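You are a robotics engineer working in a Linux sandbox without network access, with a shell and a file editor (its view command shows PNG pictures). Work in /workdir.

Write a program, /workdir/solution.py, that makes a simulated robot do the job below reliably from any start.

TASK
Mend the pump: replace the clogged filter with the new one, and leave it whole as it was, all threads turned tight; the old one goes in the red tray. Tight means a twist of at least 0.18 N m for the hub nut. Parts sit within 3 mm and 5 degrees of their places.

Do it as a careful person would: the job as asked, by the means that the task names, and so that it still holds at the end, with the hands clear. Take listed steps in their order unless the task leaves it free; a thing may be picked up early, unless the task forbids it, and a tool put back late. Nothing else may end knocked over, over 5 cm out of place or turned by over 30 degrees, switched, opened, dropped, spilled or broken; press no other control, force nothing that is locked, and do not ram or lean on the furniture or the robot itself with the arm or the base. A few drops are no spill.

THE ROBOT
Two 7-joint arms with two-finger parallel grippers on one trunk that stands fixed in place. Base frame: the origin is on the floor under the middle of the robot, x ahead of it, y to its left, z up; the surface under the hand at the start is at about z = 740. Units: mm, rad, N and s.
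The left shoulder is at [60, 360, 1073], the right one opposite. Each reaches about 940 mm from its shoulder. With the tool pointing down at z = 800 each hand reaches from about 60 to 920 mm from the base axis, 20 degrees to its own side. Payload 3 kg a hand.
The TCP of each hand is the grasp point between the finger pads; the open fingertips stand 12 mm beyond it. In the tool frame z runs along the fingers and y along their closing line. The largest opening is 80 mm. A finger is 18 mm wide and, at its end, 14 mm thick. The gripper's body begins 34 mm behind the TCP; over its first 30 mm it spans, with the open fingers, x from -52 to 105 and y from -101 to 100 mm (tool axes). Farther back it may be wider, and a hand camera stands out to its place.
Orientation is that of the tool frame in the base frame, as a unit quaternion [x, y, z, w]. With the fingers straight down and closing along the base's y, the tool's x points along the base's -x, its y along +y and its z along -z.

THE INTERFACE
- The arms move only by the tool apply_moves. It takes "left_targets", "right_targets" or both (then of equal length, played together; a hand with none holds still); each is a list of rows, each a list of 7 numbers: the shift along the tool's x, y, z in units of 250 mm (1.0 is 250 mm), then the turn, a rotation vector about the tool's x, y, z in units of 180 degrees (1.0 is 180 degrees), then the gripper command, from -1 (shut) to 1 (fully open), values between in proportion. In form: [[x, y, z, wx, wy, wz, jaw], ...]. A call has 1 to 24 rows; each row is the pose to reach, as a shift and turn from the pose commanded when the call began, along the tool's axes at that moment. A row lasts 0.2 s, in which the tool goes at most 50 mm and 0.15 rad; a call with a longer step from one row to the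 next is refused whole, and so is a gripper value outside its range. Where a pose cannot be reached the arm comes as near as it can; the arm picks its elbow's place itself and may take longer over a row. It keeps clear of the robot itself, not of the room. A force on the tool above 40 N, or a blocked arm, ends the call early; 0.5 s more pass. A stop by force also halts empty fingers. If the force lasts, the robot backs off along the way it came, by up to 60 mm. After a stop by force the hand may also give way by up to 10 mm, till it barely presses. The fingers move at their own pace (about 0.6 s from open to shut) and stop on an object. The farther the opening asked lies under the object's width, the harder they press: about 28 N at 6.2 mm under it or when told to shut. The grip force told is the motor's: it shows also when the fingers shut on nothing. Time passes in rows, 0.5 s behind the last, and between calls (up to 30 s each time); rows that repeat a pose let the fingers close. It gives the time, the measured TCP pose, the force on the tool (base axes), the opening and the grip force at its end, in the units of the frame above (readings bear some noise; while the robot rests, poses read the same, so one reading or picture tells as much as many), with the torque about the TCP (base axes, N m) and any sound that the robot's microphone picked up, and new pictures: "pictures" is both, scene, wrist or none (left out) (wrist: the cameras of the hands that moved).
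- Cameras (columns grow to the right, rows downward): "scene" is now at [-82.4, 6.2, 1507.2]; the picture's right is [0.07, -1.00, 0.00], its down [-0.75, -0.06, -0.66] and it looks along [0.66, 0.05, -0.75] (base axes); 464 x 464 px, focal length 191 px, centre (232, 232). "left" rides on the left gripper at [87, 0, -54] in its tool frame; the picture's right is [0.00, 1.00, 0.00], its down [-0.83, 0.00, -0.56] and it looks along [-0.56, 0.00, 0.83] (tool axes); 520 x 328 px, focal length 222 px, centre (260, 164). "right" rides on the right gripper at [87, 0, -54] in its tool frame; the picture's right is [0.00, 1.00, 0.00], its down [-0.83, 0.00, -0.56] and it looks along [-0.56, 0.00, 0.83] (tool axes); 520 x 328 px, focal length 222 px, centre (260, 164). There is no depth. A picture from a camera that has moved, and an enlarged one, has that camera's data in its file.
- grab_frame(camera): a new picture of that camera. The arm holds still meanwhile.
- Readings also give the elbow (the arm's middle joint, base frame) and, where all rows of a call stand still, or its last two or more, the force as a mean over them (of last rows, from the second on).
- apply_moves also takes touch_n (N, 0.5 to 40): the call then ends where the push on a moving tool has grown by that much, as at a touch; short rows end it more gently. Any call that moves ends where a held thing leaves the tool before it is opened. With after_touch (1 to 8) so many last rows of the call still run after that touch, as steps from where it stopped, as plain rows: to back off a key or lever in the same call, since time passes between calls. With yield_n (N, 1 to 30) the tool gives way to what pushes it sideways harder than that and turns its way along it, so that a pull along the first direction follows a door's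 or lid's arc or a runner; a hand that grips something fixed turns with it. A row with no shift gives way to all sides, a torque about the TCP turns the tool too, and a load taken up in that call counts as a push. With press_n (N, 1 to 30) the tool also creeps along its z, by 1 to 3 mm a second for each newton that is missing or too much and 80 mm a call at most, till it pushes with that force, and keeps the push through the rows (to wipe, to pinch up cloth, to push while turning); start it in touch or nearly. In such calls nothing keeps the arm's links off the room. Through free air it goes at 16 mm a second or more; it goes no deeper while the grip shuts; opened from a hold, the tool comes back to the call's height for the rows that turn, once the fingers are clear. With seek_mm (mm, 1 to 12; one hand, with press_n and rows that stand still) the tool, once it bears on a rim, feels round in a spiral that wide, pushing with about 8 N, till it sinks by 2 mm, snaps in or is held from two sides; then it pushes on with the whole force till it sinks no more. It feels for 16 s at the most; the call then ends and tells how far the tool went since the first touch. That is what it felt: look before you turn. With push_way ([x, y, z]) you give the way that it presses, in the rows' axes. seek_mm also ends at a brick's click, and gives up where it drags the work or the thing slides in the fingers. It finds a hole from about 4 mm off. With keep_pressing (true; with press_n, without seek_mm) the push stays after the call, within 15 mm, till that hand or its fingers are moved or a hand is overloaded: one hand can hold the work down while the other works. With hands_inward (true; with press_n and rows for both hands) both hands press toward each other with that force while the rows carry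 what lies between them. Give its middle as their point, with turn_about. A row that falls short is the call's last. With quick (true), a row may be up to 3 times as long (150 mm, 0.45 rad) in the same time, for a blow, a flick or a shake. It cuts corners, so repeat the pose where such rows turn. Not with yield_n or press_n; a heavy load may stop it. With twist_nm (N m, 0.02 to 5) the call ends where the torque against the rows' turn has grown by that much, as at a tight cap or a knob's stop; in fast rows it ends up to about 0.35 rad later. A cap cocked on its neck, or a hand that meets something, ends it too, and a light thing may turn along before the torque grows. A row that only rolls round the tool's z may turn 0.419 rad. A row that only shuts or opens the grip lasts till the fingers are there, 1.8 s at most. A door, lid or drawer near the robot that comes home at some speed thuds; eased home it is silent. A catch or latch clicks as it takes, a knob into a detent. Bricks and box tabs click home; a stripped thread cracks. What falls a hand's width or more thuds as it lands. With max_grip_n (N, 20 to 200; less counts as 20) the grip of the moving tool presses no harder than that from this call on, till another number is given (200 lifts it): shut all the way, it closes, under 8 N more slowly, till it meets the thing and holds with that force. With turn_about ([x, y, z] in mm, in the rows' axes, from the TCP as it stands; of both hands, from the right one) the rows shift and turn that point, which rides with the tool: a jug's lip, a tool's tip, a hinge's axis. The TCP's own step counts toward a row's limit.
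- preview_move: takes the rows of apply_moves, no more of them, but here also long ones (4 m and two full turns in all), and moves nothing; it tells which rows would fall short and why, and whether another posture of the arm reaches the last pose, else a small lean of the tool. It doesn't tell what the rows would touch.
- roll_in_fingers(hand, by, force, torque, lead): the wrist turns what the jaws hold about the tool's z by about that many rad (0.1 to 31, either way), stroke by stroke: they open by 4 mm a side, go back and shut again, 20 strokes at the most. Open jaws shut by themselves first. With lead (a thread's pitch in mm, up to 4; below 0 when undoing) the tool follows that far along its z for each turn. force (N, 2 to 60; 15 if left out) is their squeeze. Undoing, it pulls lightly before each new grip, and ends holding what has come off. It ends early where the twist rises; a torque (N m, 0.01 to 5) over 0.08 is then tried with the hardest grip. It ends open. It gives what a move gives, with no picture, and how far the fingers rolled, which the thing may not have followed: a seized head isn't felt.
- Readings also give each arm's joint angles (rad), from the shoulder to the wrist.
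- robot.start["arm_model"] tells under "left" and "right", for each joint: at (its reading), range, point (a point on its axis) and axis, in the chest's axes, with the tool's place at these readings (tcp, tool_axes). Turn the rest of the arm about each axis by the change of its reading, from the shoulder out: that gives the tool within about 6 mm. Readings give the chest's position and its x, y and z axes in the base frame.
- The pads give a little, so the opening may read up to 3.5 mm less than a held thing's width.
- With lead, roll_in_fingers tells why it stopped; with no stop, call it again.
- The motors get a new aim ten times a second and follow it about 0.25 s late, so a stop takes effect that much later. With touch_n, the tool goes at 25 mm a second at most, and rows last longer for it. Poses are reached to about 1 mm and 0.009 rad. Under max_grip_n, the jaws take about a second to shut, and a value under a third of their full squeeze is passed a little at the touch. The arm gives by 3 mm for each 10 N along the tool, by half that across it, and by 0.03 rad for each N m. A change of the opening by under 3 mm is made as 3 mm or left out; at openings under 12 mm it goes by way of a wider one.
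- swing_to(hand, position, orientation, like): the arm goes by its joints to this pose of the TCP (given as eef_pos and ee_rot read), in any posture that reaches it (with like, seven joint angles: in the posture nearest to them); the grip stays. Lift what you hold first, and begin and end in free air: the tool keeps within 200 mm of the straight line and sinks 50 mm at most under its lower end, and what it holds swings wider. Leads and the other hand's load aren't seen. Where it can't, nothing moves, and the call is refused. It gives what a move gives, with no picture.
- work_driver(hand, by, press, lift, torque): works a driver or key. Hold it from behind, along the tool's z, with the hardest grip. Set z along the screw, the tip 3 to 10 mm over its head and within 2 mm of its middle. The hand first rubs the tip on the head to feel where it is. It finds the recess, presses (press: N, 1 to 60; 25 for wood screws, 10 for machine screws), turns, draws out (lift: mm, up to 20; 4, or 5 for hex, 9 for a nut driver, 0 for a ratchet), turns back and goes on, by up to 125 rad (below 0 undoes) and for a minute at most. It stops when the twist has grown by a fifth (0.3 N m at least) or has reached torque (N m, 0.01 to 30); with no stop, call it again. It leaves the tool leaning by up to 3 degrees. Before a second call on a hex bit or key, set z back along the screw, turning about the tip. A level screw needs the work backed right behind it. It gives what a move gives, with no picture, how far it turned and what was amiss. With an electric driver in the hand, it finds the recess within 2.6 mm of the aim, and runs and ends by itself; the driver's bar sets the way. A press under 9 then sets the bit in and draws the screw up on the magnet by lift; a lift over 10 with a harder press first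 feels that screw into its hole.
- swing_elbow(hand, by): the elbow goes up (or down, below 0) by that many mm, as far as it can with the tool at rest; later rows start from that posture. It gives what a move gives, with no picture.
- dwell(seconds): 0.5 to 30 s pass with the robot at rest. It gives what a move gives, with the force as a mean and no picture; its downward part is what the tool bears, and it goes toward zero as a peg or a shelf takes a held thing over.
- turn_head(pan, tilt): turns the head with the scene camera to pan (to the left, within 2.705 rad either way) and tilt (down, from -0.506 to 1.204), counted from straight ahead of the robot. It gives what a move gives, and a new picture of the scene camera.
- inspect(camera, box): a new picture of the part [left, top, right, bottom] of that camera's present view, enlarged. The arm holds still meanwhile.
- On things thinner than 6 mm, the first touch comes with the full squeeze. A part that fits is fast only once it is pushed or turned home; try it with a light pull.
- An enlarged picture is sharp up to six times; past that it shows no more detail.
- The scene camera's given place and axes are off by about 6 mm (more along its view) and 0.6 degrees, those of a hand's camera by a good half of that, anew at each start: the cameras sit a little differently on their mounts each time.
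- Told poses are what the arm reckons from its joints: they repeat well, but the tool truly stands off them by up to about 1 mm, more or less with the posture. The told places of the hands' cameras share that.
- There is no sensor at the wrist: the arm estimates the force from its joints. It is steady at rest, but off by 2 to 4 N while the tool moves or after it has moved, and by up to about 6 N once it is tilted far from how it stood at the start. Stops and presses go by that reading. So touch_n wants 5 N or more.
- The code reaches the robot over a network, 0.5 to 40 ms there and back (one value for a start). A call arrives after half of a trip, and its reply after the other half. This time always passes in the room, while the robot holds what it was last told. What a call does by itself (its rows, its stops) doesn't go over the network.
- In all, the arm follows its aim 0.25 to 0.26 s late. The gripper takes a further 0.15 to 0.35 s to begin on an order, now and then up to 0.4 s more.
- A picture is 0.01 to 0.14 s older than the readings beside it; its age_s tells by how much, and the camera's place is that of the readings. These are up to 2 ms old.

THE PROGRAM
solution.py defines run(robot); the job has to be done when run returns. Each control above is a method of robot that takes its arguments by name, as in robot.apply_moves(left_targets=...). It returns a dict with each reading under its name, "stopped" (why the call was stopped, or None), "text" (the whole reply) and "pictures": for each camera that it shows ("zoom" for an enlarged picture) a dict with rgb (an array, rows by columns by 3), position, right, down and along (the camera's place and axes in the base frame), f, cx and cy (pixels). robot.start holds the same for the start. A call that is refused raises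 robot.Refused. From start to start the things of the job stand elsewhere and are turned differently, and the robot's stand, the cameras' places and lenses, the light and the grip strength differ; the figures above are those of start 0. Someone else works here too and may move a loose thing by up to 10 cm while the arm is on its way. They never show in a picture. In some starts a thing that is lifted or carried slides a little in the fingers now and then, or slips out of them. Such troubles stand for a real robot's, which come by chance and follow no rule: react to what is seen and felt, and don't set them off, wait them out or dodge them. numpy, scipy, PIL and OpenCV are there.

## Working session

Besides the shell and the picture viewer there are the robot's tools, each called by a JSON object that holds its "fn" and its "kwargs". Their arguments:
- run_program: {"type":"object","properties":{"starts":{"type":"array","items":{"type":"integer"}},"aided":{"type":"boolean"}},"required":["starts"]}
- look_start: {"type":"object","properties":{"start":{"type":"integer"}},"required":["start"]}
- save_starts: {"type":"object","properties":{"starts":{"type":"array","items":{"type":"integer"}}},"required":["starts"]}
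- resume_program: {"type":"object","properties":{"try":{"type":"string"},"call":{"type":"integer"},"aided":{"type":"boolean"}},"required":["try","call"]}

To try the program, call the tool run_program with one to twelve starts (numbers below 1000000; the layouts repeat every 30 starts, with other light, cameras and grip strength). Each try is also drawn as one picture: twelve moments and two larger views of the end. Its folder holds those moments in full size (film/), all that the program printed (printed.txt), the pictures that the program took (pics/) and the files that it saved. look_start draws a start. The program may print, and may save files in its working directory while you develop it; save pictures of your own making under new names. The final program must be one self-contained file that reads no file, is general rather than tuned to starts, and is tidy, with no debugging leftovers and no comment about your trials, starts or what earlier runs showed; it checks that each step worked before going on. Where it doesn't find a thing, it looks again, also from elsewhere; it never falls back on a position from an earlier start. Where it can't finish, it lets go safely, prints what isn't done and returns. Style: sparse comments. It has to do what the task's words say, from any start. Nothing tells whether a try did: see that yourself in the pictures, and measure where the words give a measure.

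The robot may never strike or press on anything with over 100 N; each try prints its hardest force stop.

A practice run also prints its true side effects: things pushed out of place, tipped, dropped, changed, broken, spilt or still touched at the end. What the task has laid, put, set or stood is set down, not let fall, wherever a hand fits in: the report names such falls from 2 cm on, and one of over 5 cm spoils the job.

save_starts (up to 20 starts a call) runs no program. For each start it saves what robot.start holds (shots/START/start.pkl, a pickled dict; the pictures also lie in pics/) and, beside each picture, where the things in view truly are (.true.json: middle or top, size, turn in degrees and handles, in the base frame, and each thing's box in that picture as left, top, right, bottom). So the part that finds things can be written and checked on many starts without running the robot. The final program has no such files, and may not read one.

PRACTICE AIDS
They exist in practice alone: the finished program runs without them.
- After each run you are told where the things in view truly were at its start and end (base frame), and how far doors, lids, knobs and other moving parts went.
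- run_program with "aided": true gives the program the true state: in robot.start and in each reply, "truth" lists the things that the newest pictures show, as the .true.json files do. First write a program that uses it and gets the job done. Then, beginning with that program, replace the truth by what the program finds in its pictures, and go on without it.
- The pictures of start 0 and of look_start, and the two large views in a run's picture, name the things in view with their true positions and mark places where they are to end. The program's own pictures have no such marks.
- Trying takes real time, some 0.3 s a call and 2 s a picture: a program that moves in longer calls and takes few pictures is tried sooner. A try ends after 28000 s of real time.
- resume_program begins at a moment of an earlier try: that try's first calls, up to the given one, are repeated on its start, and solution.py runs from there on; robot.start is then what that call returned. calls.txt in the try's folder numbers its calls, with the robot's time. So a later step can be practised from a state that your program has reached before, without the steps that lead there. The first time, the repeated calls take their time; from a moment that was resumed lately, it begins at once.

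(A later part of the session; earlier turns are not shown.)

```bash
cd /workdir; cat > lib.py <<'E'
import numpy as np, json, cv2
from scipy.spatial.transform import Rotation as Rot
DOWN=np.diag([-1.,1.,-1.])
def rz(a): return Rot.from_rotvec([0,0,a]).as_matrix()
def ry(a): return Rot.from_rotvec([0,a,0]).as_matrix()
def rx(a): return Rot.from_rotvec([a,0,0]).as_matrix()
class Bot:
    def __init__(s,robot):
        s.r=robot; s.last=robot.start; s.jaw={h:min(1,robot.start[h+'_finger_gap']/40-1) for h in('left','right')}
    def pose(s,h):
        return np.array(s.last[h+'_eef_pos'],float),Rot.from_quat(s.last[h+'_ee_rot']).as_matrix()
    def go(s,h,p=None,R=None,gap=None,step=45,astep=0.14,hold=1,**kw):
        p0,R0=s.pose(h)
        p=p0 if p is None else np.array(p,float); R=R0 if R is None else R
        if gap is not None: s.jaw[h]=gap/40-1
        while True:
            p0,R0=s.pose(h)
            d=R0.T@(p-p0); w=Rot.from_matrix(R0.T@R).as_rotvec()
            n=max(1,int(np.ceil(max(np.linalg.norm(d)/step,np.linalg.norm(w)/astep))))
            m=min(n,24-hold)
            rows=[list(d*(i+1)/n/250)+list(w*(i+1)/n/np.pi)+[s.jaw[h]] for i in range(m)]
            rows+=[rows[-1]]*hold
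            s.last=s.r.apply_moves(**{h+'_targets':[[float(v) for v in r] for r in rows]},**kw)
            if s.last['stopped'] or m==n: return s.last
    def call(s,name,**kw):
        r=getattr(s.r,name)(**kw)
        if 'left_eef_pos' in r: s.last=r
        return r
E
cat > solution.py <<'E'
import sys; sys.path.insert(0,'/workdir')
from lib import *
def run(robot):
    b=Bot(robot)
    r=robot.inspect(camera='scene',box=[188,135,268,200]); print(r['text']); print(r.keys())
    r=robot.inspect(camera='scene',box=[205,195,275,260])
    T={t['name']:t for t in robot.start['truth']} if isinstance(robot.start['truth'],list) else robot.start['truth']
    print(T)
    c=np.array(T['hub nut']['centre'])
    r=b.go('right',[c[0]+10,c[1],1000],DOWN,pictures='both'); print(r['text'])
    robot.inspect(camera='right',box=[130,20,390,240])
    r=b.go('right',[c[0]+10,c[1],920],DOWN,pictures='wrist'); print(r['text'])
    robot.inspect(camera='right',box=[200,80,320,200])
    # leaflet
    r=b.go('right',[c[0]+80,c[1],1020],ry(-0.5)@DOWN,pictures='wrist'); print(r['text'])
    robot.inspect(camera='right',box=[100,0,420,240])
    # side views
    r=b.go('right',[c[0],c[1]-200,1000],rz(np.pi/2)@DOWN,pictures='wrist'); print(r['text'])
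    r=b.go('right',[c[0],c[1]-180,900],rz(np.pi/2)@ry(-0.5)@DOWN,pictures='wrist'); print(r['text'])
    robot.inspect(camera='right',box=[160,60,360,220])
    c=np.array(T['new filter']['centre'])
    r=b.go('left',[c[0]-10,c[1],870],DOWN,pictures='wrist'); print(r['text'])
    robot.inspect(camera='left',box=[160,60,360,260])
    r=b.go('left',[c[0]-120,c[1],820],ry(-0.5)@DOWN,pictures='wrist'); print(r['text'])
    robot.inspect(camera='left',box=[160,60,360,260])
E
```

```text
(no output)
```

{"fn": "run_program", "kwargs": {"starts": [0], "aided": true}}

```text
start 0: the program ran to its end; ended at 13 s after 15 calls; force stops 0; side effects: none; picture: runs/004_start0/film.png
truly, at the start (base frame, mm): dishwasher pump middle [585.0, 19.0, 801.0], turned -125.0 degrees; new filter middle [736.0, 318.0, 763.0], turned 151.0 degrees; blue spray arm middle [596.0, 35.0, 838.0], turned -125.0 degrees; hub nut middle [596.0, 35.0, 857.0], turned -125.0 degrees; clogged filter middle [596.0, 35.0, 809.0], turned -125.0 degrees; dwp scrap top [642.0, -278.0, 744.0], turned -85.0 degrees; red tray middle [642.0, -278.0, 752.0], turned -85.0 degrees; spare part board middle [662.0, 315.0, 744.0], turned -99.0 degrees
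truly, at the end (base frame, mm): dishwasher pump middle [585.0, 19.0, 801.0], turned -125.0 degrees; new filter middle [736.0, 318.0, 763.0], turned 151.0 degrees; blue spray arm middle [596.0, 35.0, 838.0], turned -125.0 degrees; hub nut middle [596.0, 35.0, 857.0], turned -125.0 degrees; clogged filter middle [596.0, 35.0, 809.0], turned -125.0 degrees; dwp scrap top [642.0, -278.0, 744.0], turned -85.0 degrees; spare part board middle [662.0, 315.0, 744.0], turned -99.0 degrees; red tray middle [642.0, -278.0, 752.0], turned -85.0 degrees; pump leaflet middle [996.0, 132.0, 873.0], turned -95.0 degrees
, 0.853]
time_s: 9.6
left_eef_pos: [630.8, 300.0, 1100.7]
left_ee_rot: [0.0, 1.0, 0.0, 0.001]
left_contact_force: [-0.1, -0.8, 0.9]
left_wrist_torque: [0.11, 0.04, -0.02]
left_finger_gap: 80.2
left_grip_force: 0.1
left_joint angles: [0.101, 0.058, 0.005, 1.92, -0.002, 1.162, 0.105]
left_elbow: [159.8, 349.9, 1384.0]
right_eef_pos: [596.0, -145.6, 899.7]
right_ee_rot: [-0.684, 0.686, 0.174, 0.175]
right_contact_force: [2.1, 0.3, -0.8]
right_wrist_torque: [-0.13, 0.06, -0.09]
right_finger_gap: 80.2
right_grip_force: 0.0
right_joint angles: [-0.213, 0.349, 0.529, 2.199, 0.586, 0.572, -1.777]
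right_elbow: [240.0, -356.1, 1346.0]
right joints allow a turn about the tool's z of: [4.014, -2.967]
chest position: [-0.0, -0.2, 1073.2]
chest axes: [[1.0, 0.0, 0.0], [0.0, 1.0, 0.0001], [0.0, -0.0001, 1.0]]
head pan, tilt: [0.075, 0.853]
time_s: 11.5
left_eef_pos: [725.0, 318.5, 869.4]
left_ee_rot: [0.0, 1.0, 0.0, 0.0]
left_contact_force: [-0.3, -1.1, -0.7]
left_wrist_torque: [0.12, 0.08, 0.07]
left_finger_gap: 80.2
left_grip_force: 0.0
left_joint angles: [0.068, 0.6, -0.007, 1.747, 0.005, 0.794, 0.059]
left_elbow: [306.2, 344.1, 1287.0]
right_eef_pos: [595.9, -145.5, 900.0]
right_ee_rot: [-0.684, 0.686, 0.174, 0.175]
right_contact_force: [2.3, 0.9, -0.4]
right_wrist_torque: [-0.19, 0.15, -0.13]
right_finger_gap: 80.2
right_grip_force: 0.1
right_joint angles: [-0.211, 0.349, 0.529, 2.199, 0.586, 0.572, -1.775]
right_elbow: [240.0, -356.1, 1346.0]
left joints allow a turn about the tool's z of: [4.189, -2.443]
chest position: [-0.0, -0.1, 1073.2]
chest axes: [[1.0, -0.0001, 0.0001], [0.0001, 1.0, 0.0], [-0.0001, 0.0, 1.0]]
head pan, tilt: [0.075, 0.853]
time_s: 13.0
left_eef_pos: [616.1, 318.2, 820.2]
left_ee_rot: [0.001, 0.969, 0.0, 0.247]
left_contact_force: [-1.3, -1.8, 1.3]
left_wrist_torque: [0.25, -0.16, 0.26]
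left_finger_gap: 80.2
left_grip_force: 0.0
left_joint angles: [0.213, 0.476, -0.138, 2.449, -0.051, -0.278, 0.155]
left_elbow: [275.0, 325.1, 1316.0]
right_eef_pos: [595.8, -145.7, 899.9]
right_ee_rot: [-0.684, 0.686, 0.175, 0.175]
right_contact_force: [1.6, 0.8, 0.1]
right_wrist_torque: [-0.26, 0.11, -0.1]
right_finger_gap: 80.2
right_grip_force: 0.0
right_joint angles: [-0.211, 0.349, 0.529, 2.199, 0.586, 0.572, -1.775]
right_elbow: [240.0, -356.1, 1346.0]
left joints allow a turn about the tool's z of: [5.236, -3.316]
chest position: [-0.1, -0.3, 1073.2]
chest axes: [[1.0, 0.0, 0.0], [0.0, 1.0, 0.0002], [0.0, -0.0002, 1.0]]
head pan, tilt: [0.075, 0.853]
```

```bash
cd /workdir; ls runs/004_start0 runs/004_start0/*/; cat runs/004_start0/calls.txt; head -c 3000 runs/004_start0/printed.txt
```

```text
runs/004_start0:
calls.txt
film
film.png
pics
printed.txt
solution.py

runs/004_start0/film/:
00_0s.png
01_0s.png
02_2s.png
03_2s.png
04_2s.png
05_2s.png
06_8s.png
07_8s.png
08_8s.png
09_8s.png
10_13s.png
11_13s.png

runs/004_start0/pics/:
000_left.json
000_left.png
000_right.json
000_right.png
000_scene.json
000_scene.png
001_zoom.json
001_zoom.png
002_zoom.json
002_zoom.png
003_right.json
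003_right.png
003_scene.json
003_scene.png
004_zoom.json
004_zoom.png
005_right.json
005_right.png
006_zoom.json
006_zoom.png
007_right.json
007_right.png
008_zoom.json
008_zoom.png
009_right.json
009_right.png
011_right.json
011_right.png
012_zoom.json
012_zoom.png
013_left.json
013_left.png
014_zoom.json
014_zoom.png
015_left.json
015_left.png
016_zoom.json
016_zoom.png
1 0.0 s inspect
2 0.0 s inspect
3 2.3 s apply_moves
4 2.3 s inspect
5 3.4 s apply_moves
6 3.4 s inspect
7 4.9 s apply_moves
8 5.0 s inspect
9 8.1 s apply_moves
10 9.6 s apply_moves
11 9.6 s inspect
12 11.5 s apply_moves
13 11.5 s inspect
14 13.0 s apply_moves
15 13.0 s inspect
5.80 times; it has an f, cx and cy of its own
dict_keys(['stopped', 'text', '5.80 times; it has an f, cx and cy of its own', 'truth', 'pictures'])
{'dishwasher pump': {'name': 'dishwasher pump', 'centre': [585.0, 19.0, 801.0], 'size': [254.0, 164.0, 122.0], 'yaw': -125.0, 'tilt': 0, 'foot_top_z': [740.0, 862.0]}, 'new filter': {'name': 'new filter', 'centre': [736.0, 318.0, 763.0], 'size': [123.0, 123.0, 31.0], 'yaw': 151.0, 'tilt': 0, 'foot_top_z': [748.0, 779.0]}, 'blue spray arm': {'name': 'blue spray arm', 'centre': [596.0, 35.0, 838.0], 'size': [300.0, 42.0, 19.0], 'yaw': -125.0, 'tilt': 0, 'foot_top_z': [828.0, 847.0]}, 'hub nut': {'name': 'hub nut', 'centre': [596.0, 35.0, 857.0], 'size': [33.0, 33.0, 19.0], 'yaw': -125.0, 'tilt': 0, 'foot_top_z': [847.0, 866.0]}, 'clogged filter': {'name': 'clogged filter', 'centre': [596.0, 35.0, 809.0], 'size': [123.0, 123.0, 31.0], 'yaw': -125.0, 'tilt': 0, 'foot_top_z': [794.0, 825.0]}, 'dwp scrap': {'name': 'dwp scrap', 'top': [642.0, -278.0, 744.0], 'size': [164.0, 164.0], 'yaw': -85.0}, 'red tray': {'name': 'red tray', 'centre': [642.0, -278.0, 752.0], 'size': [170.0, 170.0, 25.0],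 'yaw': -85.0, 'tilt': 0, 'foot_top_z': [740.0, 765.0]}, 'spare part board': {'name': 'spare part board', 'centre': [662.0, 315.0, 744.0], 'size': [150.0, 150.0, 8.0], 'yaw': -99.0, 'tilt': 0, 'foot_top_z': [740.0, 748.0]}}
time_s: 2.3
left_eef_pos: [630.8, 300.4, 1100.8]
left_ee_rot: [0.0, 1.0, 0.0, 0.001]
left_contact_force: [-0.7, -2.1, -0.3]
left_wrist_torque: [0.3, -0.03, 0.1]
left_finger_gap: 80.2
left_grip_force: 0.1
left_joint angles: [0.099, 0.056, 0.003, 1.922, -0.002, 1.162, 0.105]
left_elbow: [159.8, 349.9, 1384.0]
right_eef_pos: [606.2, 34.9, 999.7]
right_ee_rot: [0.0, 1.0, -0.001, -0.001]
right_contact_force: [0.6, 0.3, -0.8]
right_wrist_torque: [-0.05, -0.01, -0.13]
right_finger_gap: 80.2
right_grip_force: 0.1
right_joint angles: [0.414, 0.459, 0.251, 1.634, -0.126, 1.068, 0.702]
right_elbow: [244.9, -255.9, 1321.0]
right joints allow a turn about the tool's z of: [1.396, -4.712]
chest position: [-0.0, -0.1, 1073.2]
chest axes: [[1.0, 0.0001, 0.0], [-0.0001, 1.0, 0.0], [0.0, 0.0, 1.0]]
head pan, tilt: [0.075, 0.853]
time_s: 3.4
left_eef_pos: [630.8, 300.1, 1100.7]
left_ee_rot: [0.0, 1.0, 0.0, 0.001]
left_contact_force: [-1.0, -1.9, 0.1]
left_wrist_torque: [0.27, -0.11, -0.11]
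left_finger_gap: 80.2
left_grip_force: 0.1
left_joint angles: [0.101, 0.058, 0.003, 1.92, -0.002, 1.162, 0.105]
left_elbow: [159.8, 349.9, 1384.0]
right_eef_pos: [606.1, 34.9, 920.2]
right_ee_rot: [0.0, 1.0, 0.0, -0.001]
right_contact_force: [-1.2, -0.8, 0.2]
right_wrist_torque: [0.02, -0.22, 0.02]
right_finger_gap: 80.2
right_grip_force: 0.1
right_joint angles: [0.426, 0.555, 0.232, 1.695, -0.154, 0.909, 0.719]
right_elbow: [266.1, -246.1, 1298.9]
right joints allow a turn about the tool's z of: [1.92, -4.712]
chest position: [-0.0, -0.1, 1073.2]
chest axes: [[1.0, 0.0, 0.0], [0.0, 1.0, 0.0], [0.0, 0.0, 1.0]]
head pan, tilt: [0.075, 0
```

View /workdir/runs/004_start0/film.png

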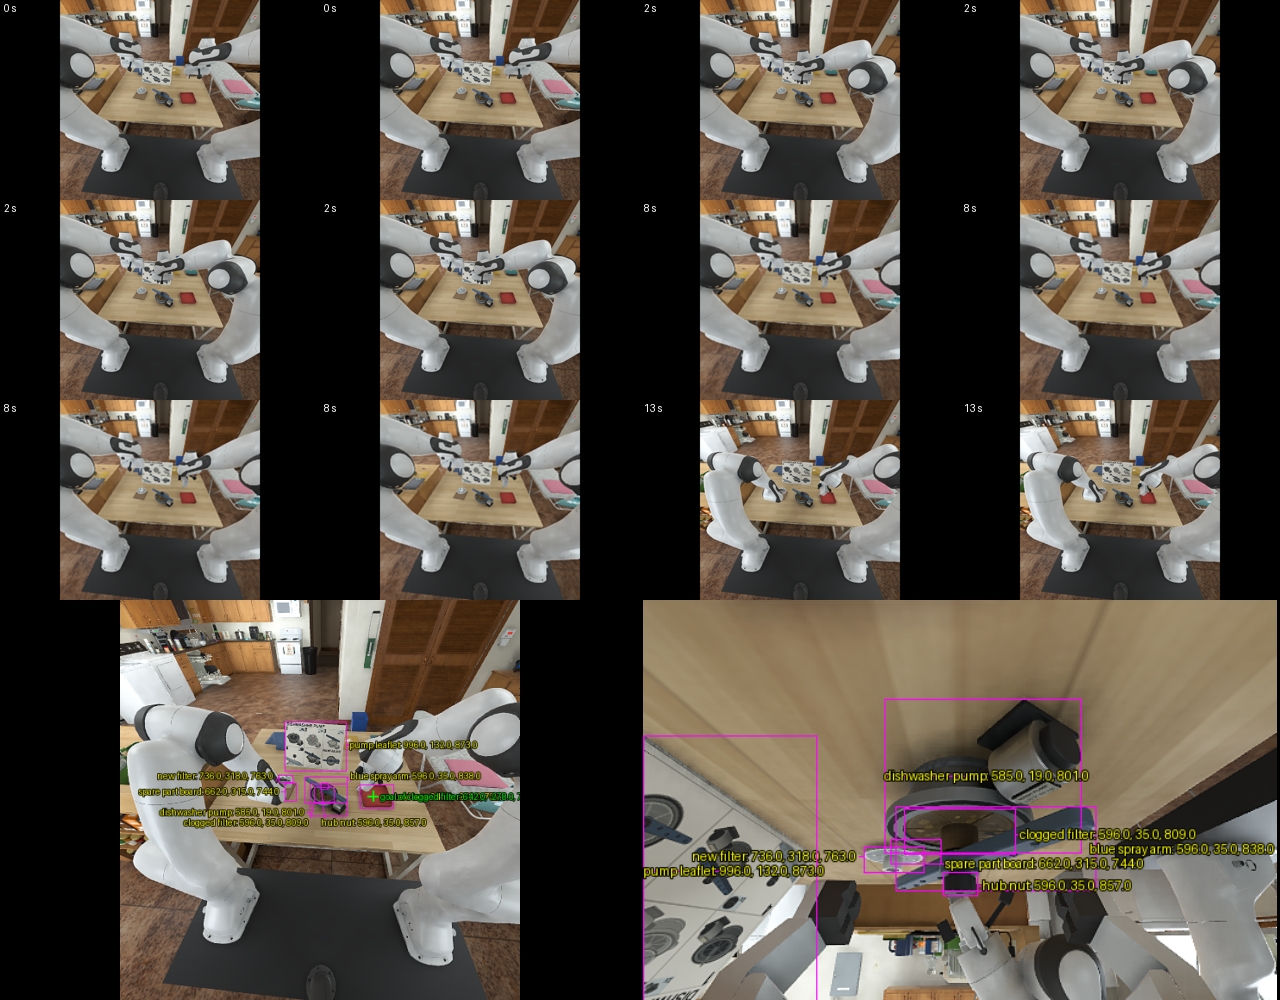

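View /workdir/runs/004_start0/pics/001_zoom.png

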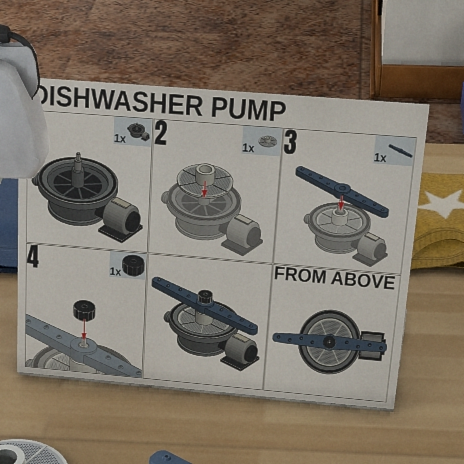

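View /workdir/runs/004_start0/pics/004_zoom.png

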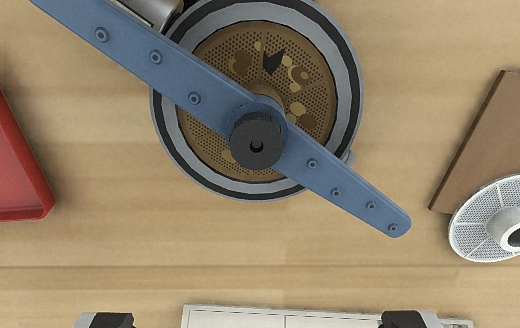

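View /workdir/runs/004_start0/pics/006_zoom.png

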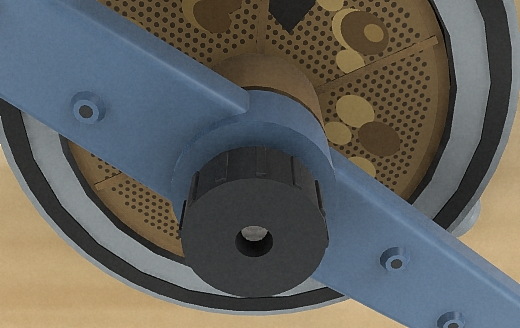

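View /workdir/runs/004_start0/pics/008_zoom.png

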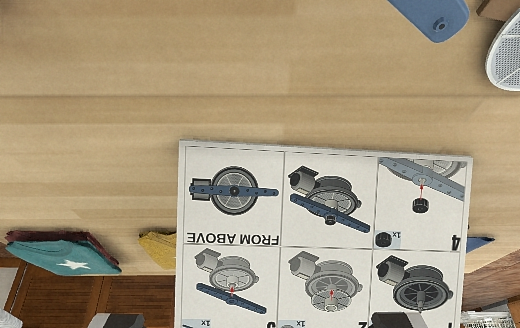

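View /workdir/runs/004_start0/pics/012_zoom.png

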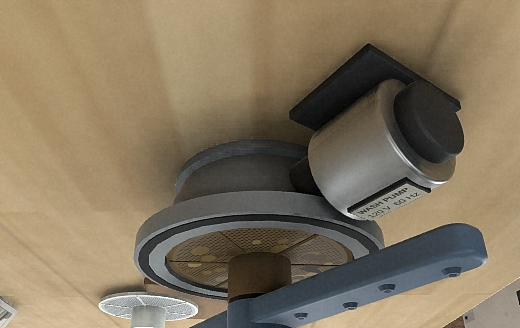

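View /workdir/runs/004_start0/pics/014_zoom.png

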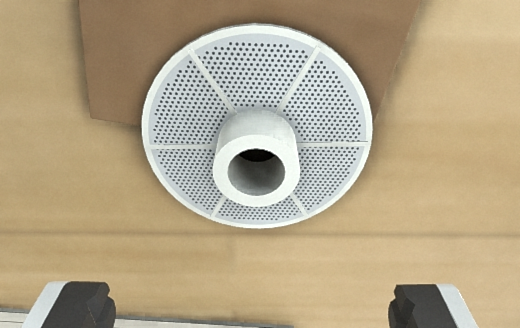

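View /workdir/runs/004_start0/pics/016_zoom.png

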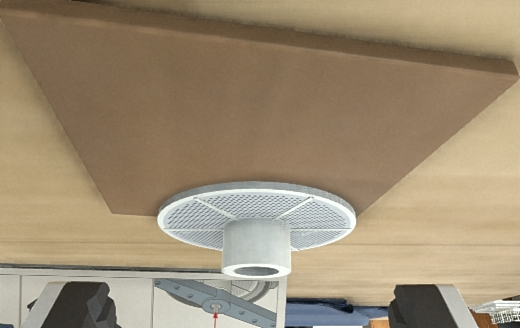

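```bash
cd /workdir; cat > solution.py <<'E'
import sys; sys.path.insert(0,'/workdir')
from lib import *
def short(r,h):
    print(r['time_s'],r['stopped'],r[h+'_eef_pos'],r[h+'_ee_rot'],r[h+'_contact_force'],r[h+'_wrist_torque'],r[h+'_finger_gap'],r[h+'_grip_force'])
    print('   ',[ (k,v) for k,v in r.items() if not k.startswith(('left_','right_','chest','head','text','pictures','truth','time_s','stopped'))])
def run(robot):
    b=Bot(robot)
    T={t['name']:t for t in robot.start['truth']}
    c=np.array(T['hub nut']['centre'])
    r=b.go('left',[c[0]+230,c[1]+90,960],ry(-0.75)@DOWN,pictures='wrist')
    robot.inspect(camera='left',box=[100,0,420,200])
    robot.inspect(camera='left',box=[100,40,260,140])
    robot.inspect(camera='left',box=[260,40,420,140])
    robot.inspect(camera='left',box=[100,120,260,220])
    robot.inspect(camera='left',box=[260,120,420,220])
    r=b.go('left',[c[0]+50,c[1]+300,1000],DOWN)
    r=b.go('right',[c[0],c[1],950],DOWN,gap=50,pictures='wrist')
    r=b.go('right',[c[0],c[1],862],DOWN,gap=50,pictures='wrist',hold=2); short(r,'right')
    r=b.go('right',gap=0,hold=5,pictures='wrist'); short(r,'right')
    r=b.call('roll_in_fingers',hand='right',by=-6.3,force=30,lead=-2); print(r['text']); print(r['truth'])
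    robot.grab_frame(camera='right')
    r=b.call('roll_in_fingers',hand='right',by=-25,force=30,lead=-2); print(r['text']); print(r['truth'])
    robot.grab_frame(camera='right')
E
```

```text
(no output)
```

{"fn": "run_program", "kwargs": {"starts": [0], "aided": true}}

```text
start 0: the program ran to its end; ended at 97 s after 14 calls; force stops 0; side effects: none; picture: runs/005_start0/film.png
truly, at the start (base frame, mm): dishwasher pump middle [585.0, 19.0, 801.0], turned -125.0 degrees; new filter middle [736.0, 318.0, 763.0], turned 151.0 degrees; blue spray arm middle [596.0, 35.0, 838.0], turned -125.0 degrees; hub nut middle [596.0, 35.0, 857.0], turned -125.0 degrees; clogged filter middle [596.0, 35.0, 809.0], turned -125.0 degrees; dwp scrap top [642.0, -278.0, 744.0], turned -85.0 degrees; red tray middle [642.0, -278.0, 752.0], turned -85.0 degrees; spare part board middle [662.0, 315.0, 744.0], turned -99.0 degrees
truly, at the end (base frame, mm): dishwasher pump middle [585.0, 19.0, 801.0], turned -125.0 degrees; new filter middle [736.0, 318.0, 763.0], turned 151.0 degrees; blue spray arm middle [596.0, 35.0, 838.0], turned -125.0 degrees; hub nut middle [596.0, 35.0, 861.0], turned -52.0 degrees; clogged filter middle [596.0, 35.0, 809.0], turned -125.0 degrees; dwp scrap top [642.0, -278.0, 744.0], turned -85.0 degrees; spare part board middle [662.0, 315.0, 744.0], turned -99.0 degrees; red tray middle [642.0, -278.0, 752.0], turned -85.0 degrees; pump leaflet middle [996.0, 132.0, 873.0], turned -95.0 degrees
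0, 744.0], 'size': [150.0, 150.0, 8.0], 'yaw': -99.0, 'tilt': 0, 'foot_top_z': [740.0, 748.0]}, {'name': 'red tray', 'centre': [642.0, -278.0, 752.0], 'size': [170.0, 170.0, 25.0], 'yaw': -85.0, 'tilt': 0, 'foot_top_z': [740.0, 765.0]}, {'name': 'pump leaflet', 'centre': [996.0, 132.0, 873.0], 'size': [420.0, 193.0, 265.0], 'yaw': -95.0, 'tilt': 0, 'foot_top_z': [740.0, 1005.0]}]
time_s: 96.6
left_eef_pos: [646.8, 334.9, 999.5]
left_ee_rot: [0.0, 1.0, -0.002, 0.002]
left_contact_force: [-1.0, -0.8, -0.5]
left_mean force: [-1.21, -0.79, -0.39]
left_wrist_torque: [0.1, -0.05, 0.0]
left_finger_gap: 80.2
left_grip_force: 0.0
left_joint angles: [-0.051, 0.19, 0.098, 2.016, -0.019, 0.934, 0.056]
left_elbow: [201.1, 359.1, 1367.9]
right_eef_pos: [595.3, 34.5, 868.6]
right_ee_rot: [0.813, 0.582, -0.004, -0.008]
right_contact_force: [-0.5, 1.6, -1.3]
right_mean force: [-0.49, 1.57, -1.24]
right_wrist_torque: [-0.27, -0.08, -0.1]
right_finger_gap: 48.6
right_grip_force: 0.1
right_joint angles: [-0.084, 0.831, 0.852, 1.705, -0.723, 0.962, -3.339]
right_elbow: [333.9, -320.9, 1245.9]
chest position: [-0.0, -0.1, 1073.2]
chest axes: [[1.0, 0.0, 0.0], [0.0, 1.0, 0.0], [0.0, 0.0, 1.0]]
head pan, tilt: [0.075, 0.853]
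fingers rolled: -13.788
strokes: 5
[{'name': 'dishwasher pump', 'centre': [585.0, 19.0, 801.0], 'size': [254.0, 164.0, 122.0], 'yaw': -125.0, 'tilt': 0, 'foot_top_z': [740.0, 862.0]}, {'name': 'new filter', 'centre': [736.0, 318.0, 763.0], 'size': [123.0, 123.0, 31.0], 'yaw': 151.0, 'tilt': 0, 'foot_top_z': [748.0, 779.0]}, {'name': 'blue spray arm', 'centre': [596.0, 35.0, 838.0], 'size': [300.0, 42.0, 19.0], 'yaw': -125.0, 'tilt': 0, 'foot_top_z': [828.0, 847.0]}, {'name': 'hub nut', 'centre': [596.0, 35.0, 861.0], 'size': [33.0, 33.0, 19.0], 'yaw': -52.0, 'tilt': 0, 'foot_top_z': [851.0, 870.0]}, {'name': 'clogged filter', 'centre': [596.0, 35.0, 809.0], 'size': [123.0, 123.0, 31.0], 'yaw': -125.0, 'tilt': 0, 'foot_top_z': [794.0, 825.0]}, {'name': 'dwp scrap', 'top': [642.0, -278.0, 744.0], 'size': [164.0, 164.0], 'yaw': -85.0}, {'name': 'spare part board', 'centre': [662.0, 315.0, 744.0], 'size': [150.0, 150.0, 8.0], 'yaw': -99.0, 'tilt': 0, 'foot_top_z': [740.0, 748.0]}, {'name': 'red tray', 'centre': [642.0, -278.0, 752.0], 'size': [170.0, 170.0, 25.0], 'yaw': -85.0, 'tilt': 0, 'foot_top_z': [740.0, 765.0]}, {'name': 'pump leaflet', 'centre': [996.0, 132.0, 873.0], 'size': [420.0, 193.0, 265.0], 'yaw': -95.0, 'tilt': 0, 'foot_top_z': [740.0, 1005.0]}]
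```

```bash
cd /workdir; cut -c1-700 runs/005_start0/printed.txt; ls runs/005_start0/pics/*.png; cat > mont.py <<'E'
import sys,cv2,numpy as np
out=sys.argv[1]; cols=int(sys.argv[2]); fs=sys.argv[3:]
ims=[cv2.imread(f) for f in fs]
H=max(i.shape[0] for i in ims); W=max(i.shape[1] for i in ims)
rows=(len(ims)+cols-1)//cols
M=np.zeros((rows*H,cols*W,3),np.uint8)
for k,(i,f) in enumerate(zip(ims,fs)):
    y,x=k//cols*H,k%cols*W
    M[y:y+i.shape[0],x:x+i.shape[1]]=i
    cv2.putText(M,'/'.join(f.replace('pics/','').split('/')[-2:])[:-4],(x+3,y+12),cv2.FONT_HERSHEY_SIMPLEX,0.4,(0,255,255),1)
cv2.imwrite(out,M)
E
python3 mont.py pics/m.png 3 runs/005_start0/pics/0{01,02,03,04,05,06,07,08,09,1?}_{zoom,left,right}.png 2>/dev/null || python3 mont.py pics/m.png 3 $(ls runs/005_start0/pics/*.png | grep -v 000_)
```

```text
8.1 None [596.2, 35.0, 862.3] [-0.001, 1.0, 0.0, -0.001] [0.8, -0.3, -1.2] [0.03, 0.1, -0.04] 50.2 0.0
    [("right joints allow a turn about the tool's z of", [1.92, -4.887])]
10.2 None [596.3, 34.7, 862.4] [0.003, 1.0, -0.001, -0.001] [-1.2, -2.7, 1.4] [-0.14, 0.04, -0.06] 31.9 28.1
    [("right joints allow a turn about the tool's z of", [1.92, -4.887])]
time_s: 34.0
left_eef_pos: [646.8, 334.9, 999.5]
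left_ee_rot: [0.0, 1.0, -0.002, 0.002]
left_contact_force: [-0.7, -2.9, -1.0]
left_mean force: [-0.66, -2.78, -0.95]
left_wrist_torque: [0.18, -0.06, 0.1]
left_finger_gap: 80.2
left_grip_force: 0.0
left_joint angles: [-0.051, 0.19, 0.098, 2.016, -0.019, 0.934, 0.056]
left_elbow: [201.1, 359.1, 1367.9]
right_eef_pos: [595.7, 34.6, 863.9]
right_ee_rot: [1.0, 0.009, 0.001, -0.003]
right_contact_force: [-0.2, 0.8, 1.8]
right_mean force: [-0.07, 0.82, 1.73]
right_wrist_torque: [-0.07, -0.05, -0.05]
right_finger_gap: 48.6
right_grip_force: 0.0
right_joint angles: [0.021, 0.761, 0.71, 1.726, -0.614, 0.888, -2.164]
right_elbow: [322.0, -300.8, 1259.0]
chest position: [-0.0, -0.1, 1073.2]
chest axes: [[1.0, 0.0, 0.0], [0.0, 1.0, 0.0], [0.0, 0.0, 1.0]]
head pan, tilt: [0.075, 0.853]
fingers rolled: -6.301
strokes: 3
[{'name': 'dishwasher pump', 'centre': [585.0, 19.0, 801.0], 'size': [254.0, 164.0, 122.0], 'yaw': -125.0, 'tilt': 0, 'foot_top_z': [740.0, 862.0]}, {'name': 'new filter', 'centre': [736.0, 318.0, 763.0], 'size': [123.0, 123.0, 31.0], 'yaw': 151.0, 'tilt': 0, 'foot_top_z': [748.0, 779.0]}, {'name': 'blue spray arm', 'centre': [596.0, 35.0, 838.0], 'size': [300.0, 42.0, 19.0], 'yaw': -125.0, 'tilt': 0, 'foot_top_z': [828.0, 847.0]}, {'name': 'hub nut', 'centre': [596.0, 35.0, 858.0], 'size': [33.0, 33.0, 19.0], 'yaw': -123.0, 'tilt': 0, 'foot_top_z': [848.0, 867.0]}, {'name': 'clogged filter', 'centre': [596.0, 35.0, 809.0], 'size': [123.0, 123.0, 31.0], 'yaw': -125.0, 'tilt': 0, 'foot_top_z'
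time_s: 96.6
left_eef_pos: [646.8, 334.9, 999.5]
left_ee_rot: [0.0, 1.0, -0.002, 0.002]
left_contact_force: [-1.0, -0.8, -0.5]
left_mean force: [-1.21, -0.79, -0.39]
left_wrist_torque: [0.1, -0.05, 0.0]
left_finger_gap: 80.2
left_grip_force: 0.0
left_joint angles: [-0.051, 0.19, 0.098, 2.016, -0.019, 0.934, 0.056]
left_elbow: [201.1, 359.1, 1367.9]
right_eef_pos: [595.3, 34.5, 868.6]
right_ee_rot: [0.813, 0.582, -0.004, -0.008]
right_contact_force: [-0.5, 1.6, -1.3]
right_mean force: [-0.49, 1.57, -1.24]
right_wrist_torque: [-0.27, -0.08, -0.1]
right_finger_gap: 48.6
right_grip_force: 0.1
right_joint angles: [-0.084, 0.831, 0.852, 1.705, -0.723, 0.962, -3.339]
right_elbow: [333.9, -320.9, 1245.9]
chest position: [-0.0, -0.1, 1073.2]
chest axes: [[1.0, 0.0, 0.0], [0.0, 1.0, 0.0], [0.0, 0.0, 1.0]]
head pan, tilt: [0.075, 0.853]
fingers rolled: -13.788
strokes: 5
[{'name': 'dishwasher pump', 'centre': [585.0, 19.0, 801.0], 'size': [254.0, 164.0, 122.0], 'yaw': -125.0, 'tilt': 0, 'foot_top_z': [740.0, 862.0]}, {'name': 'new filter', 'centre': [736.0, 318.0, 763.0], 'size': [123.0, 123.0, 31.0], 'yaw': 151.0, 'tilt': 0, 'foot_top_z': [748.0, 779.0]}, {'name': 'blue spray arm', 'centre': [596.0, 35.0, 838.0], 'size': [300.0, 42.0, 19.0], 'yaw': -125.0, 'tilt': 0, 'foot_top_z': [828.0, 847.0]}, {'name': 'hub nut', 'centre': [596.0, 35.0, 861.0], 'size': [33.0, 33.0, 19.0], 'yaw': -52.0, 'tilt': 0, 'foot_top_z': [851.0, 870.0]}, {'name': 'clogged filter', 'centre': [596.0, 35.0, 809.0], 'size': [123.0, 123.0, 31.0], 'yaw': -125.0, 'tilt': 0, 'foot_top_z':
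runs/005_start0/pics/000_left.png
runs/005_start0/pics/000_right.png
runs/005_start0/pics/000_scene.png
runs/005_start0/pics/001_left.png
runs/005_start0/pics/002_zoom.png
runs/005_start0/pics/003_zoom.png
runs/005_start0/pics/004_zoom.png
runs/005_start0/pics/005_zoom.png
runs/005_start0/pics/006_zoom.png
runs/005_start0/pics/008_right.png
runs/005_start0/pics/010_right.png
runs/005_start0/pics/011_right.png
runs/005_start0/pics/014_right.png
runs/005_start0/pics/017_right.png
```

View /workdir/pics/m.png

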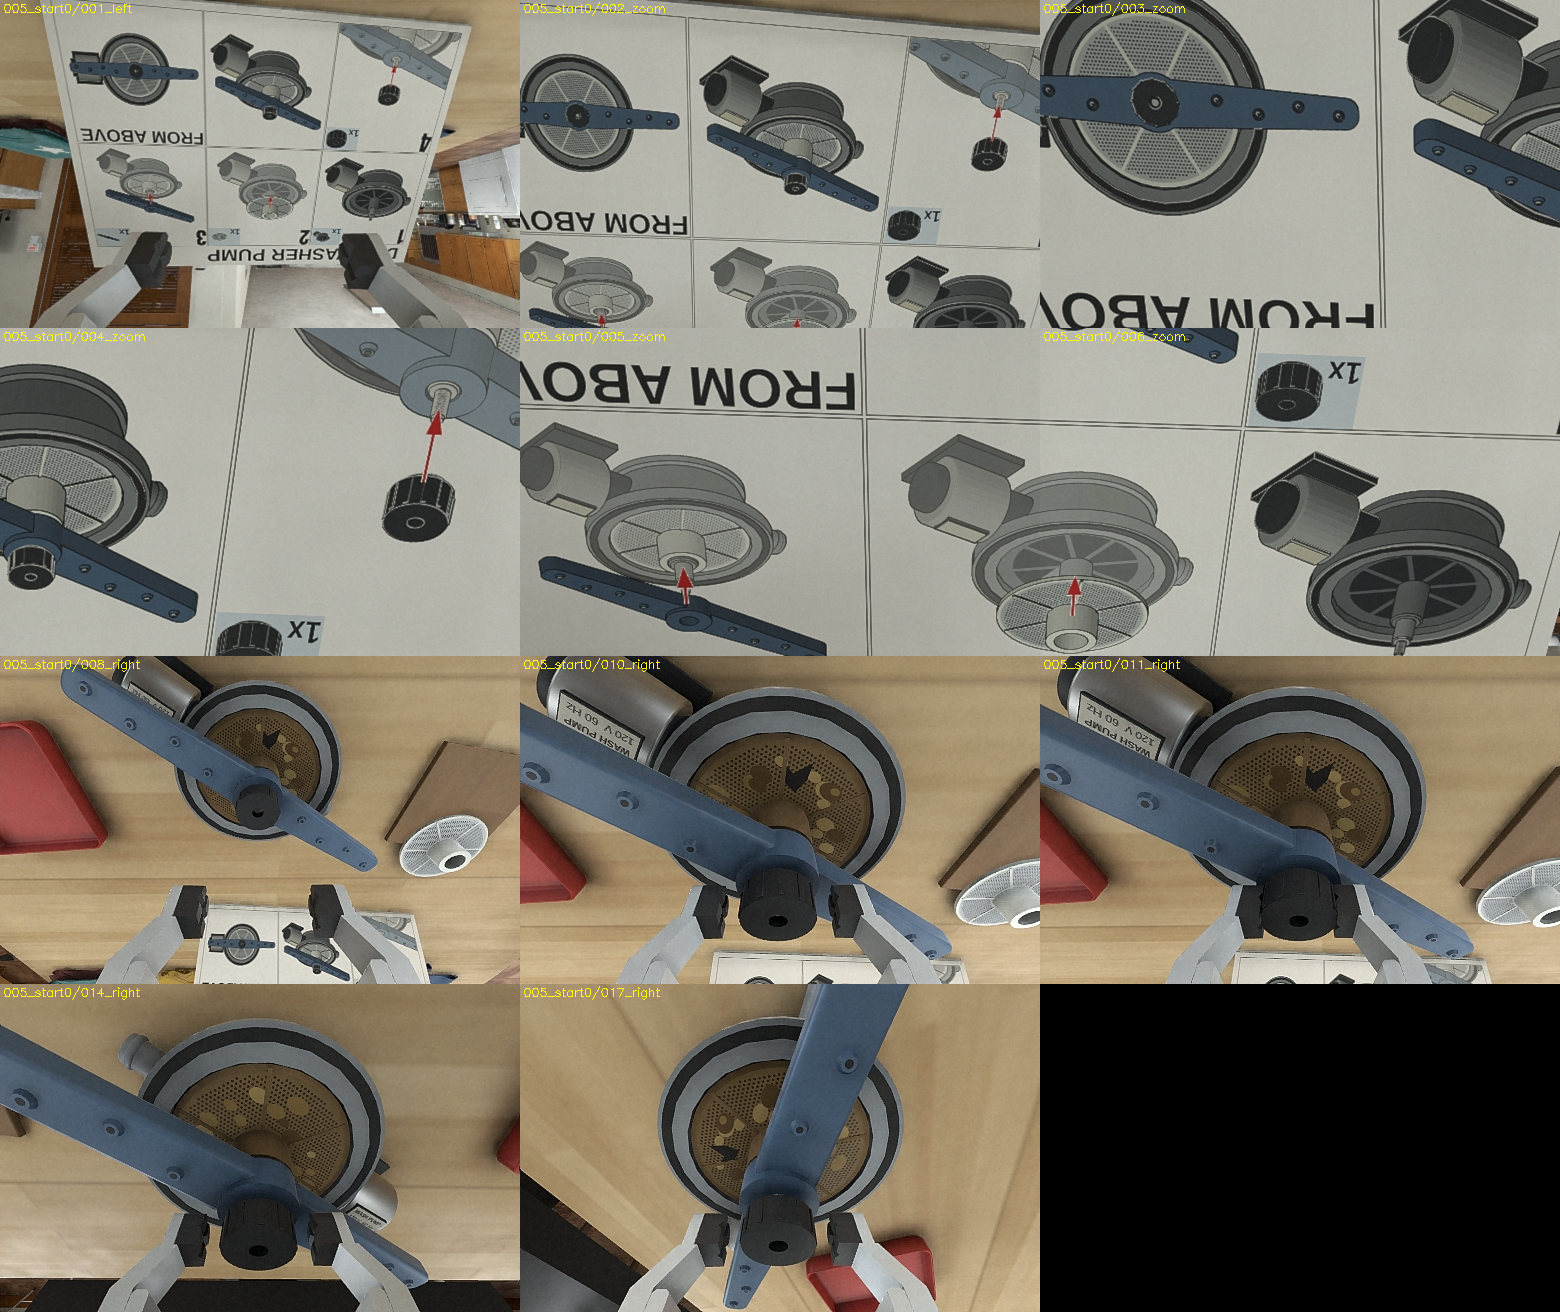

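```bash
cd /workdir; cat >> lib.py <<'E'
def short(r,h,tag=''):
    print(tag,r['time_s'],r['stopped'],r[h+'_eef_pos'],r[h+'_ee_rot'],'F',r[h+'_contact_force'],'T',r[h+'_wrist_torque'],'gap',r[h+'_finger_gap'],r[h+'_grip_force'])
    ex=[(k,v) for k,v in r.items() if not k.startswith(('left_','right_','chest','head','text','pictures','truth','time_s','stopped'))]
    if ex: print('     ',ex)
def tr(r,*names):
    for t in r.get('truth',[]):
        if t['name'] in names: print('      TRUE',t['name'],t['centre'],t['yaw'],t['tilt'],t['foot_top_z'])
E
cat > solution.py <<'E'
import sys; sys.path.insert(0,'/workdir')
from lib import *
def run(robot):
    b=Bot(robot)
    r=b.go('right',[596,35,866],DOWN,gap=50,hold=2,astep=0.14); short(r,'right')
    for i in range(8):
        r=b.call('roll_in_fingers',hand='right',by=-25,force=20,lead=-1.25); short(r,'right')
        tr(robot.grab_frame(camera='right'),'hub nut','blue spray arm')
        if r['right_finger_gap']<38: print(r['text']); break
E
```

```text
(no output)
```

{"fn": "resume_program", "kwargs": {"try": "runs/005_start0", "call": 14, "aided": true}}

```text
start 0: the program ran to its end; ended at 193 s after 5 calls; force stops 0; side effects: dwp nut is still touched; picture: runs/006_start0/film.png
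truly, at the start (base frame, mm): dishwasher pump middle [585.0, 19.0, 801.0], turned -125.0 degrees; new filter middle [736.0, 318.0, 763.0], turned 151.0 degrees; blue spray arm middle [596.0, 35.0, 838.0], turned -125.0 degrees; hub nut middle [596.0, 35.0, 857.0], turned -125.0 degrees; clogged filter middle [596.0, 35.0, 809.0], turned -125.0 degrees; dwp scrap top [642.0, -278.0, 744.0], turned -85.0 degrees; red tray middle [642.0, -278.0, 752.0], turned -85.0 degrees; spare part board middle [662.0, 315.0, 744.0], turned -99.0 degrees
truly, at the end (base frame, mm): dishwasher pump middle [585.0, 19.0, 801.0], turned -125.0 degrees; new filter middle [736.0, 318.0, 763.0], turned 151.0 degrees; blue spray arm middle [596.0, 35.0, 838.0], turned -125.0 degrees; hub nut middle [596.0, 35.0, 869.0], turned -85.0 degrees; clogged filter middle [596.0, 35.0, 809.0], turned -125.0 degrees; dwp scrap top [642.0, -278.0, 744.0], turned -85.0 degrees; spare part board middle [662.0, 315.0, 744.0], turned -99.0 degrees; red tray middle [642.0, -278.0, 752.0], turned -85.0 degrees; pump leaflet middle [996.0, 132.0, 873.0], turned -95.0 degrees
 98.5 None [595.4, 33.9, 867.8] [0.628, 0.778, -0.002, -0.005] F [0.1, -1.2, -0.3] T [0.1, 0.04, -0.08] gap 48.6 0.0
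      [('right hand out of reach, approached as far as the arm can', 'row 5 (row 5: joint 7 at its end (1 is at the shoulder); short by 0.0 mm and 0.14 rad)'), ("right joints allow a turn about the tool's z of", [5.76, 0.0])]
 174.2 None [595.2, 34.5, 872.5] [0.75, 0.662, -0.003, 0.004] F [0.5, 1.6, -2.4] T [-0.21, 0.08, -0.19] gap 48.3 0.0
      [('fingers rolled', -15.359), ('strokes', 6)]
      TRUE blue spray arm [596.0, 35.0, 838.0] -125.0 0 [828.0, 847.0]
      TRUE hub nut [596.0, 35.0, 864.0] 105.0 0 [854.0, 873.0]
 192.5 it has come off its thread and is still held [595.3, 34.5, 877.6] [0.804, 0.594, -0.002, 0.006] F [0.3, -0.5, -1.8] T [0.0, 0.05, -0.1] gap 30.4 17.0
      [('fingers rolled', -2.967), ('strokes', 2)]
      TRUE blue spray arm [596.0, 35.0, 838.0] -125.0 0 [828.0, 847.0]
      TRUE hub nut [596.0, 35.0, 869.0] -85.0 0 [859.0, 878.0]
time_s: 192.5
left_eef_pos: [647.0, 335.0, 999.4]
left_ee_rot: [0.0, 1.0, -0.002, 0.002]
left_contact_force: [1.2, -0.5, 0.1]
left_wrist_torque: [0.07, 0.13, 0.03]
left_finger_gap: 80.2
left_grip_force: 0.1
left_joint angles: [-0.051, 0.19, 0.096, 2.016, -0.019, 0.934, 0.054]
left_elbow: [201.0, 358.9, 1367.9]
right_eef_pos: [595.3, 34.5, 877.6]
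right_ee_rot: [0.804, 0.594, -0.002, 0.006]
right_contact_force: [0.3, -0.5, -1.8]
right_wrist_torque: [0.0, 0.05, -0.1]
right_finger_gap: 30.4
right_grip_force: 17.0
right_joint angles: [-0.138, 0.871, 0.942, 1.698, -0.826, 1.025, -3.311]
right_elbow: [338.9, -331.0, 1240.1]
chest position: [-0.0, -0.1, 1073.2]
chest axes: [[1.0, 0.0, 0.0], [0.0, 1.0, 0.0], [0.0, 0.0, 1.0]]
head pan, tilt: [0.075, 0.853]
fingers rolled: -2.967
strokes: 2
stopped: it has come off its thread and is still held
```

```bash
cd /workdir; cat runs/006_start0/calls.txt; cat > ortho.py <<'E'
import pickle,numpy as np,cv2
def ortho(p,z,x0,x1,y0,y1,res):
    xs=np.arange(x1,x0,-res); ys=np.arange(y1,y0,-res)
    X,Y=np.meshgrid(xs,ys,indexing='ij')
    P=np.stack([X,Y,np.full_like(X,z)],-1)-p['position']
    d=P@p['along']; u=P@p['right']/d*p['f']+p['cx']-.5; v=P@p['down']/d*p['f']+p['cy']-.5
    u[d<=0]=-10
    return cv2.remap(p['rgb'],u.astype('f4'),v.astype('f4'),cv2.INTER_CUBIC)
if __name__=='__main__':
  for k in range(2):
    ims=[]
    for s in range(k*15,k*15+15):
        d=pickle.load(open(f'shots/{s}/start.pkl','rb'))
        im=ortho(d['pictures']['scene'],740,150,1150,-750,750,3.).copy()
        for x in (300,400): cv2.line(im,(0,int((1150-x)/3)),(500,int((1150-x)/3)),(0,255,0),1)
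        cv2.putText(im,str(s),(5,20),0,.7,(255,255,0),2)
        ims.append(im[...,::-1])
    cv2.imwrite(f'pics/o{k}.png',np.vstack([np.hstack(ims[i:i+3]) for i in range(0,15,3)]))
E
python3 ortho.py
```

```text
1 2.3 s apply_moves
2 2.3 s inspect
3 2.4 s inspect
4 2.4 s inspect
5 2.4 s inspect
6 2.4 s inspect
7 4.5 s apply_moves
8 6.8 s apply_moves
9 8.1 s apply_moves
10 10.2 s apply_moves
11 34.0 s roll_in_fingers
12 34.0 s grab_frame
13 96.6 s roll_in_fingers
14 96.6 s grab_frame
15 98.5 s apply_moves
16 174.2 s roll_in_fingers
17 174.2 s grab_frame
18 192.5 s roll_in_fingers
19 192.5 s grab_frame
```

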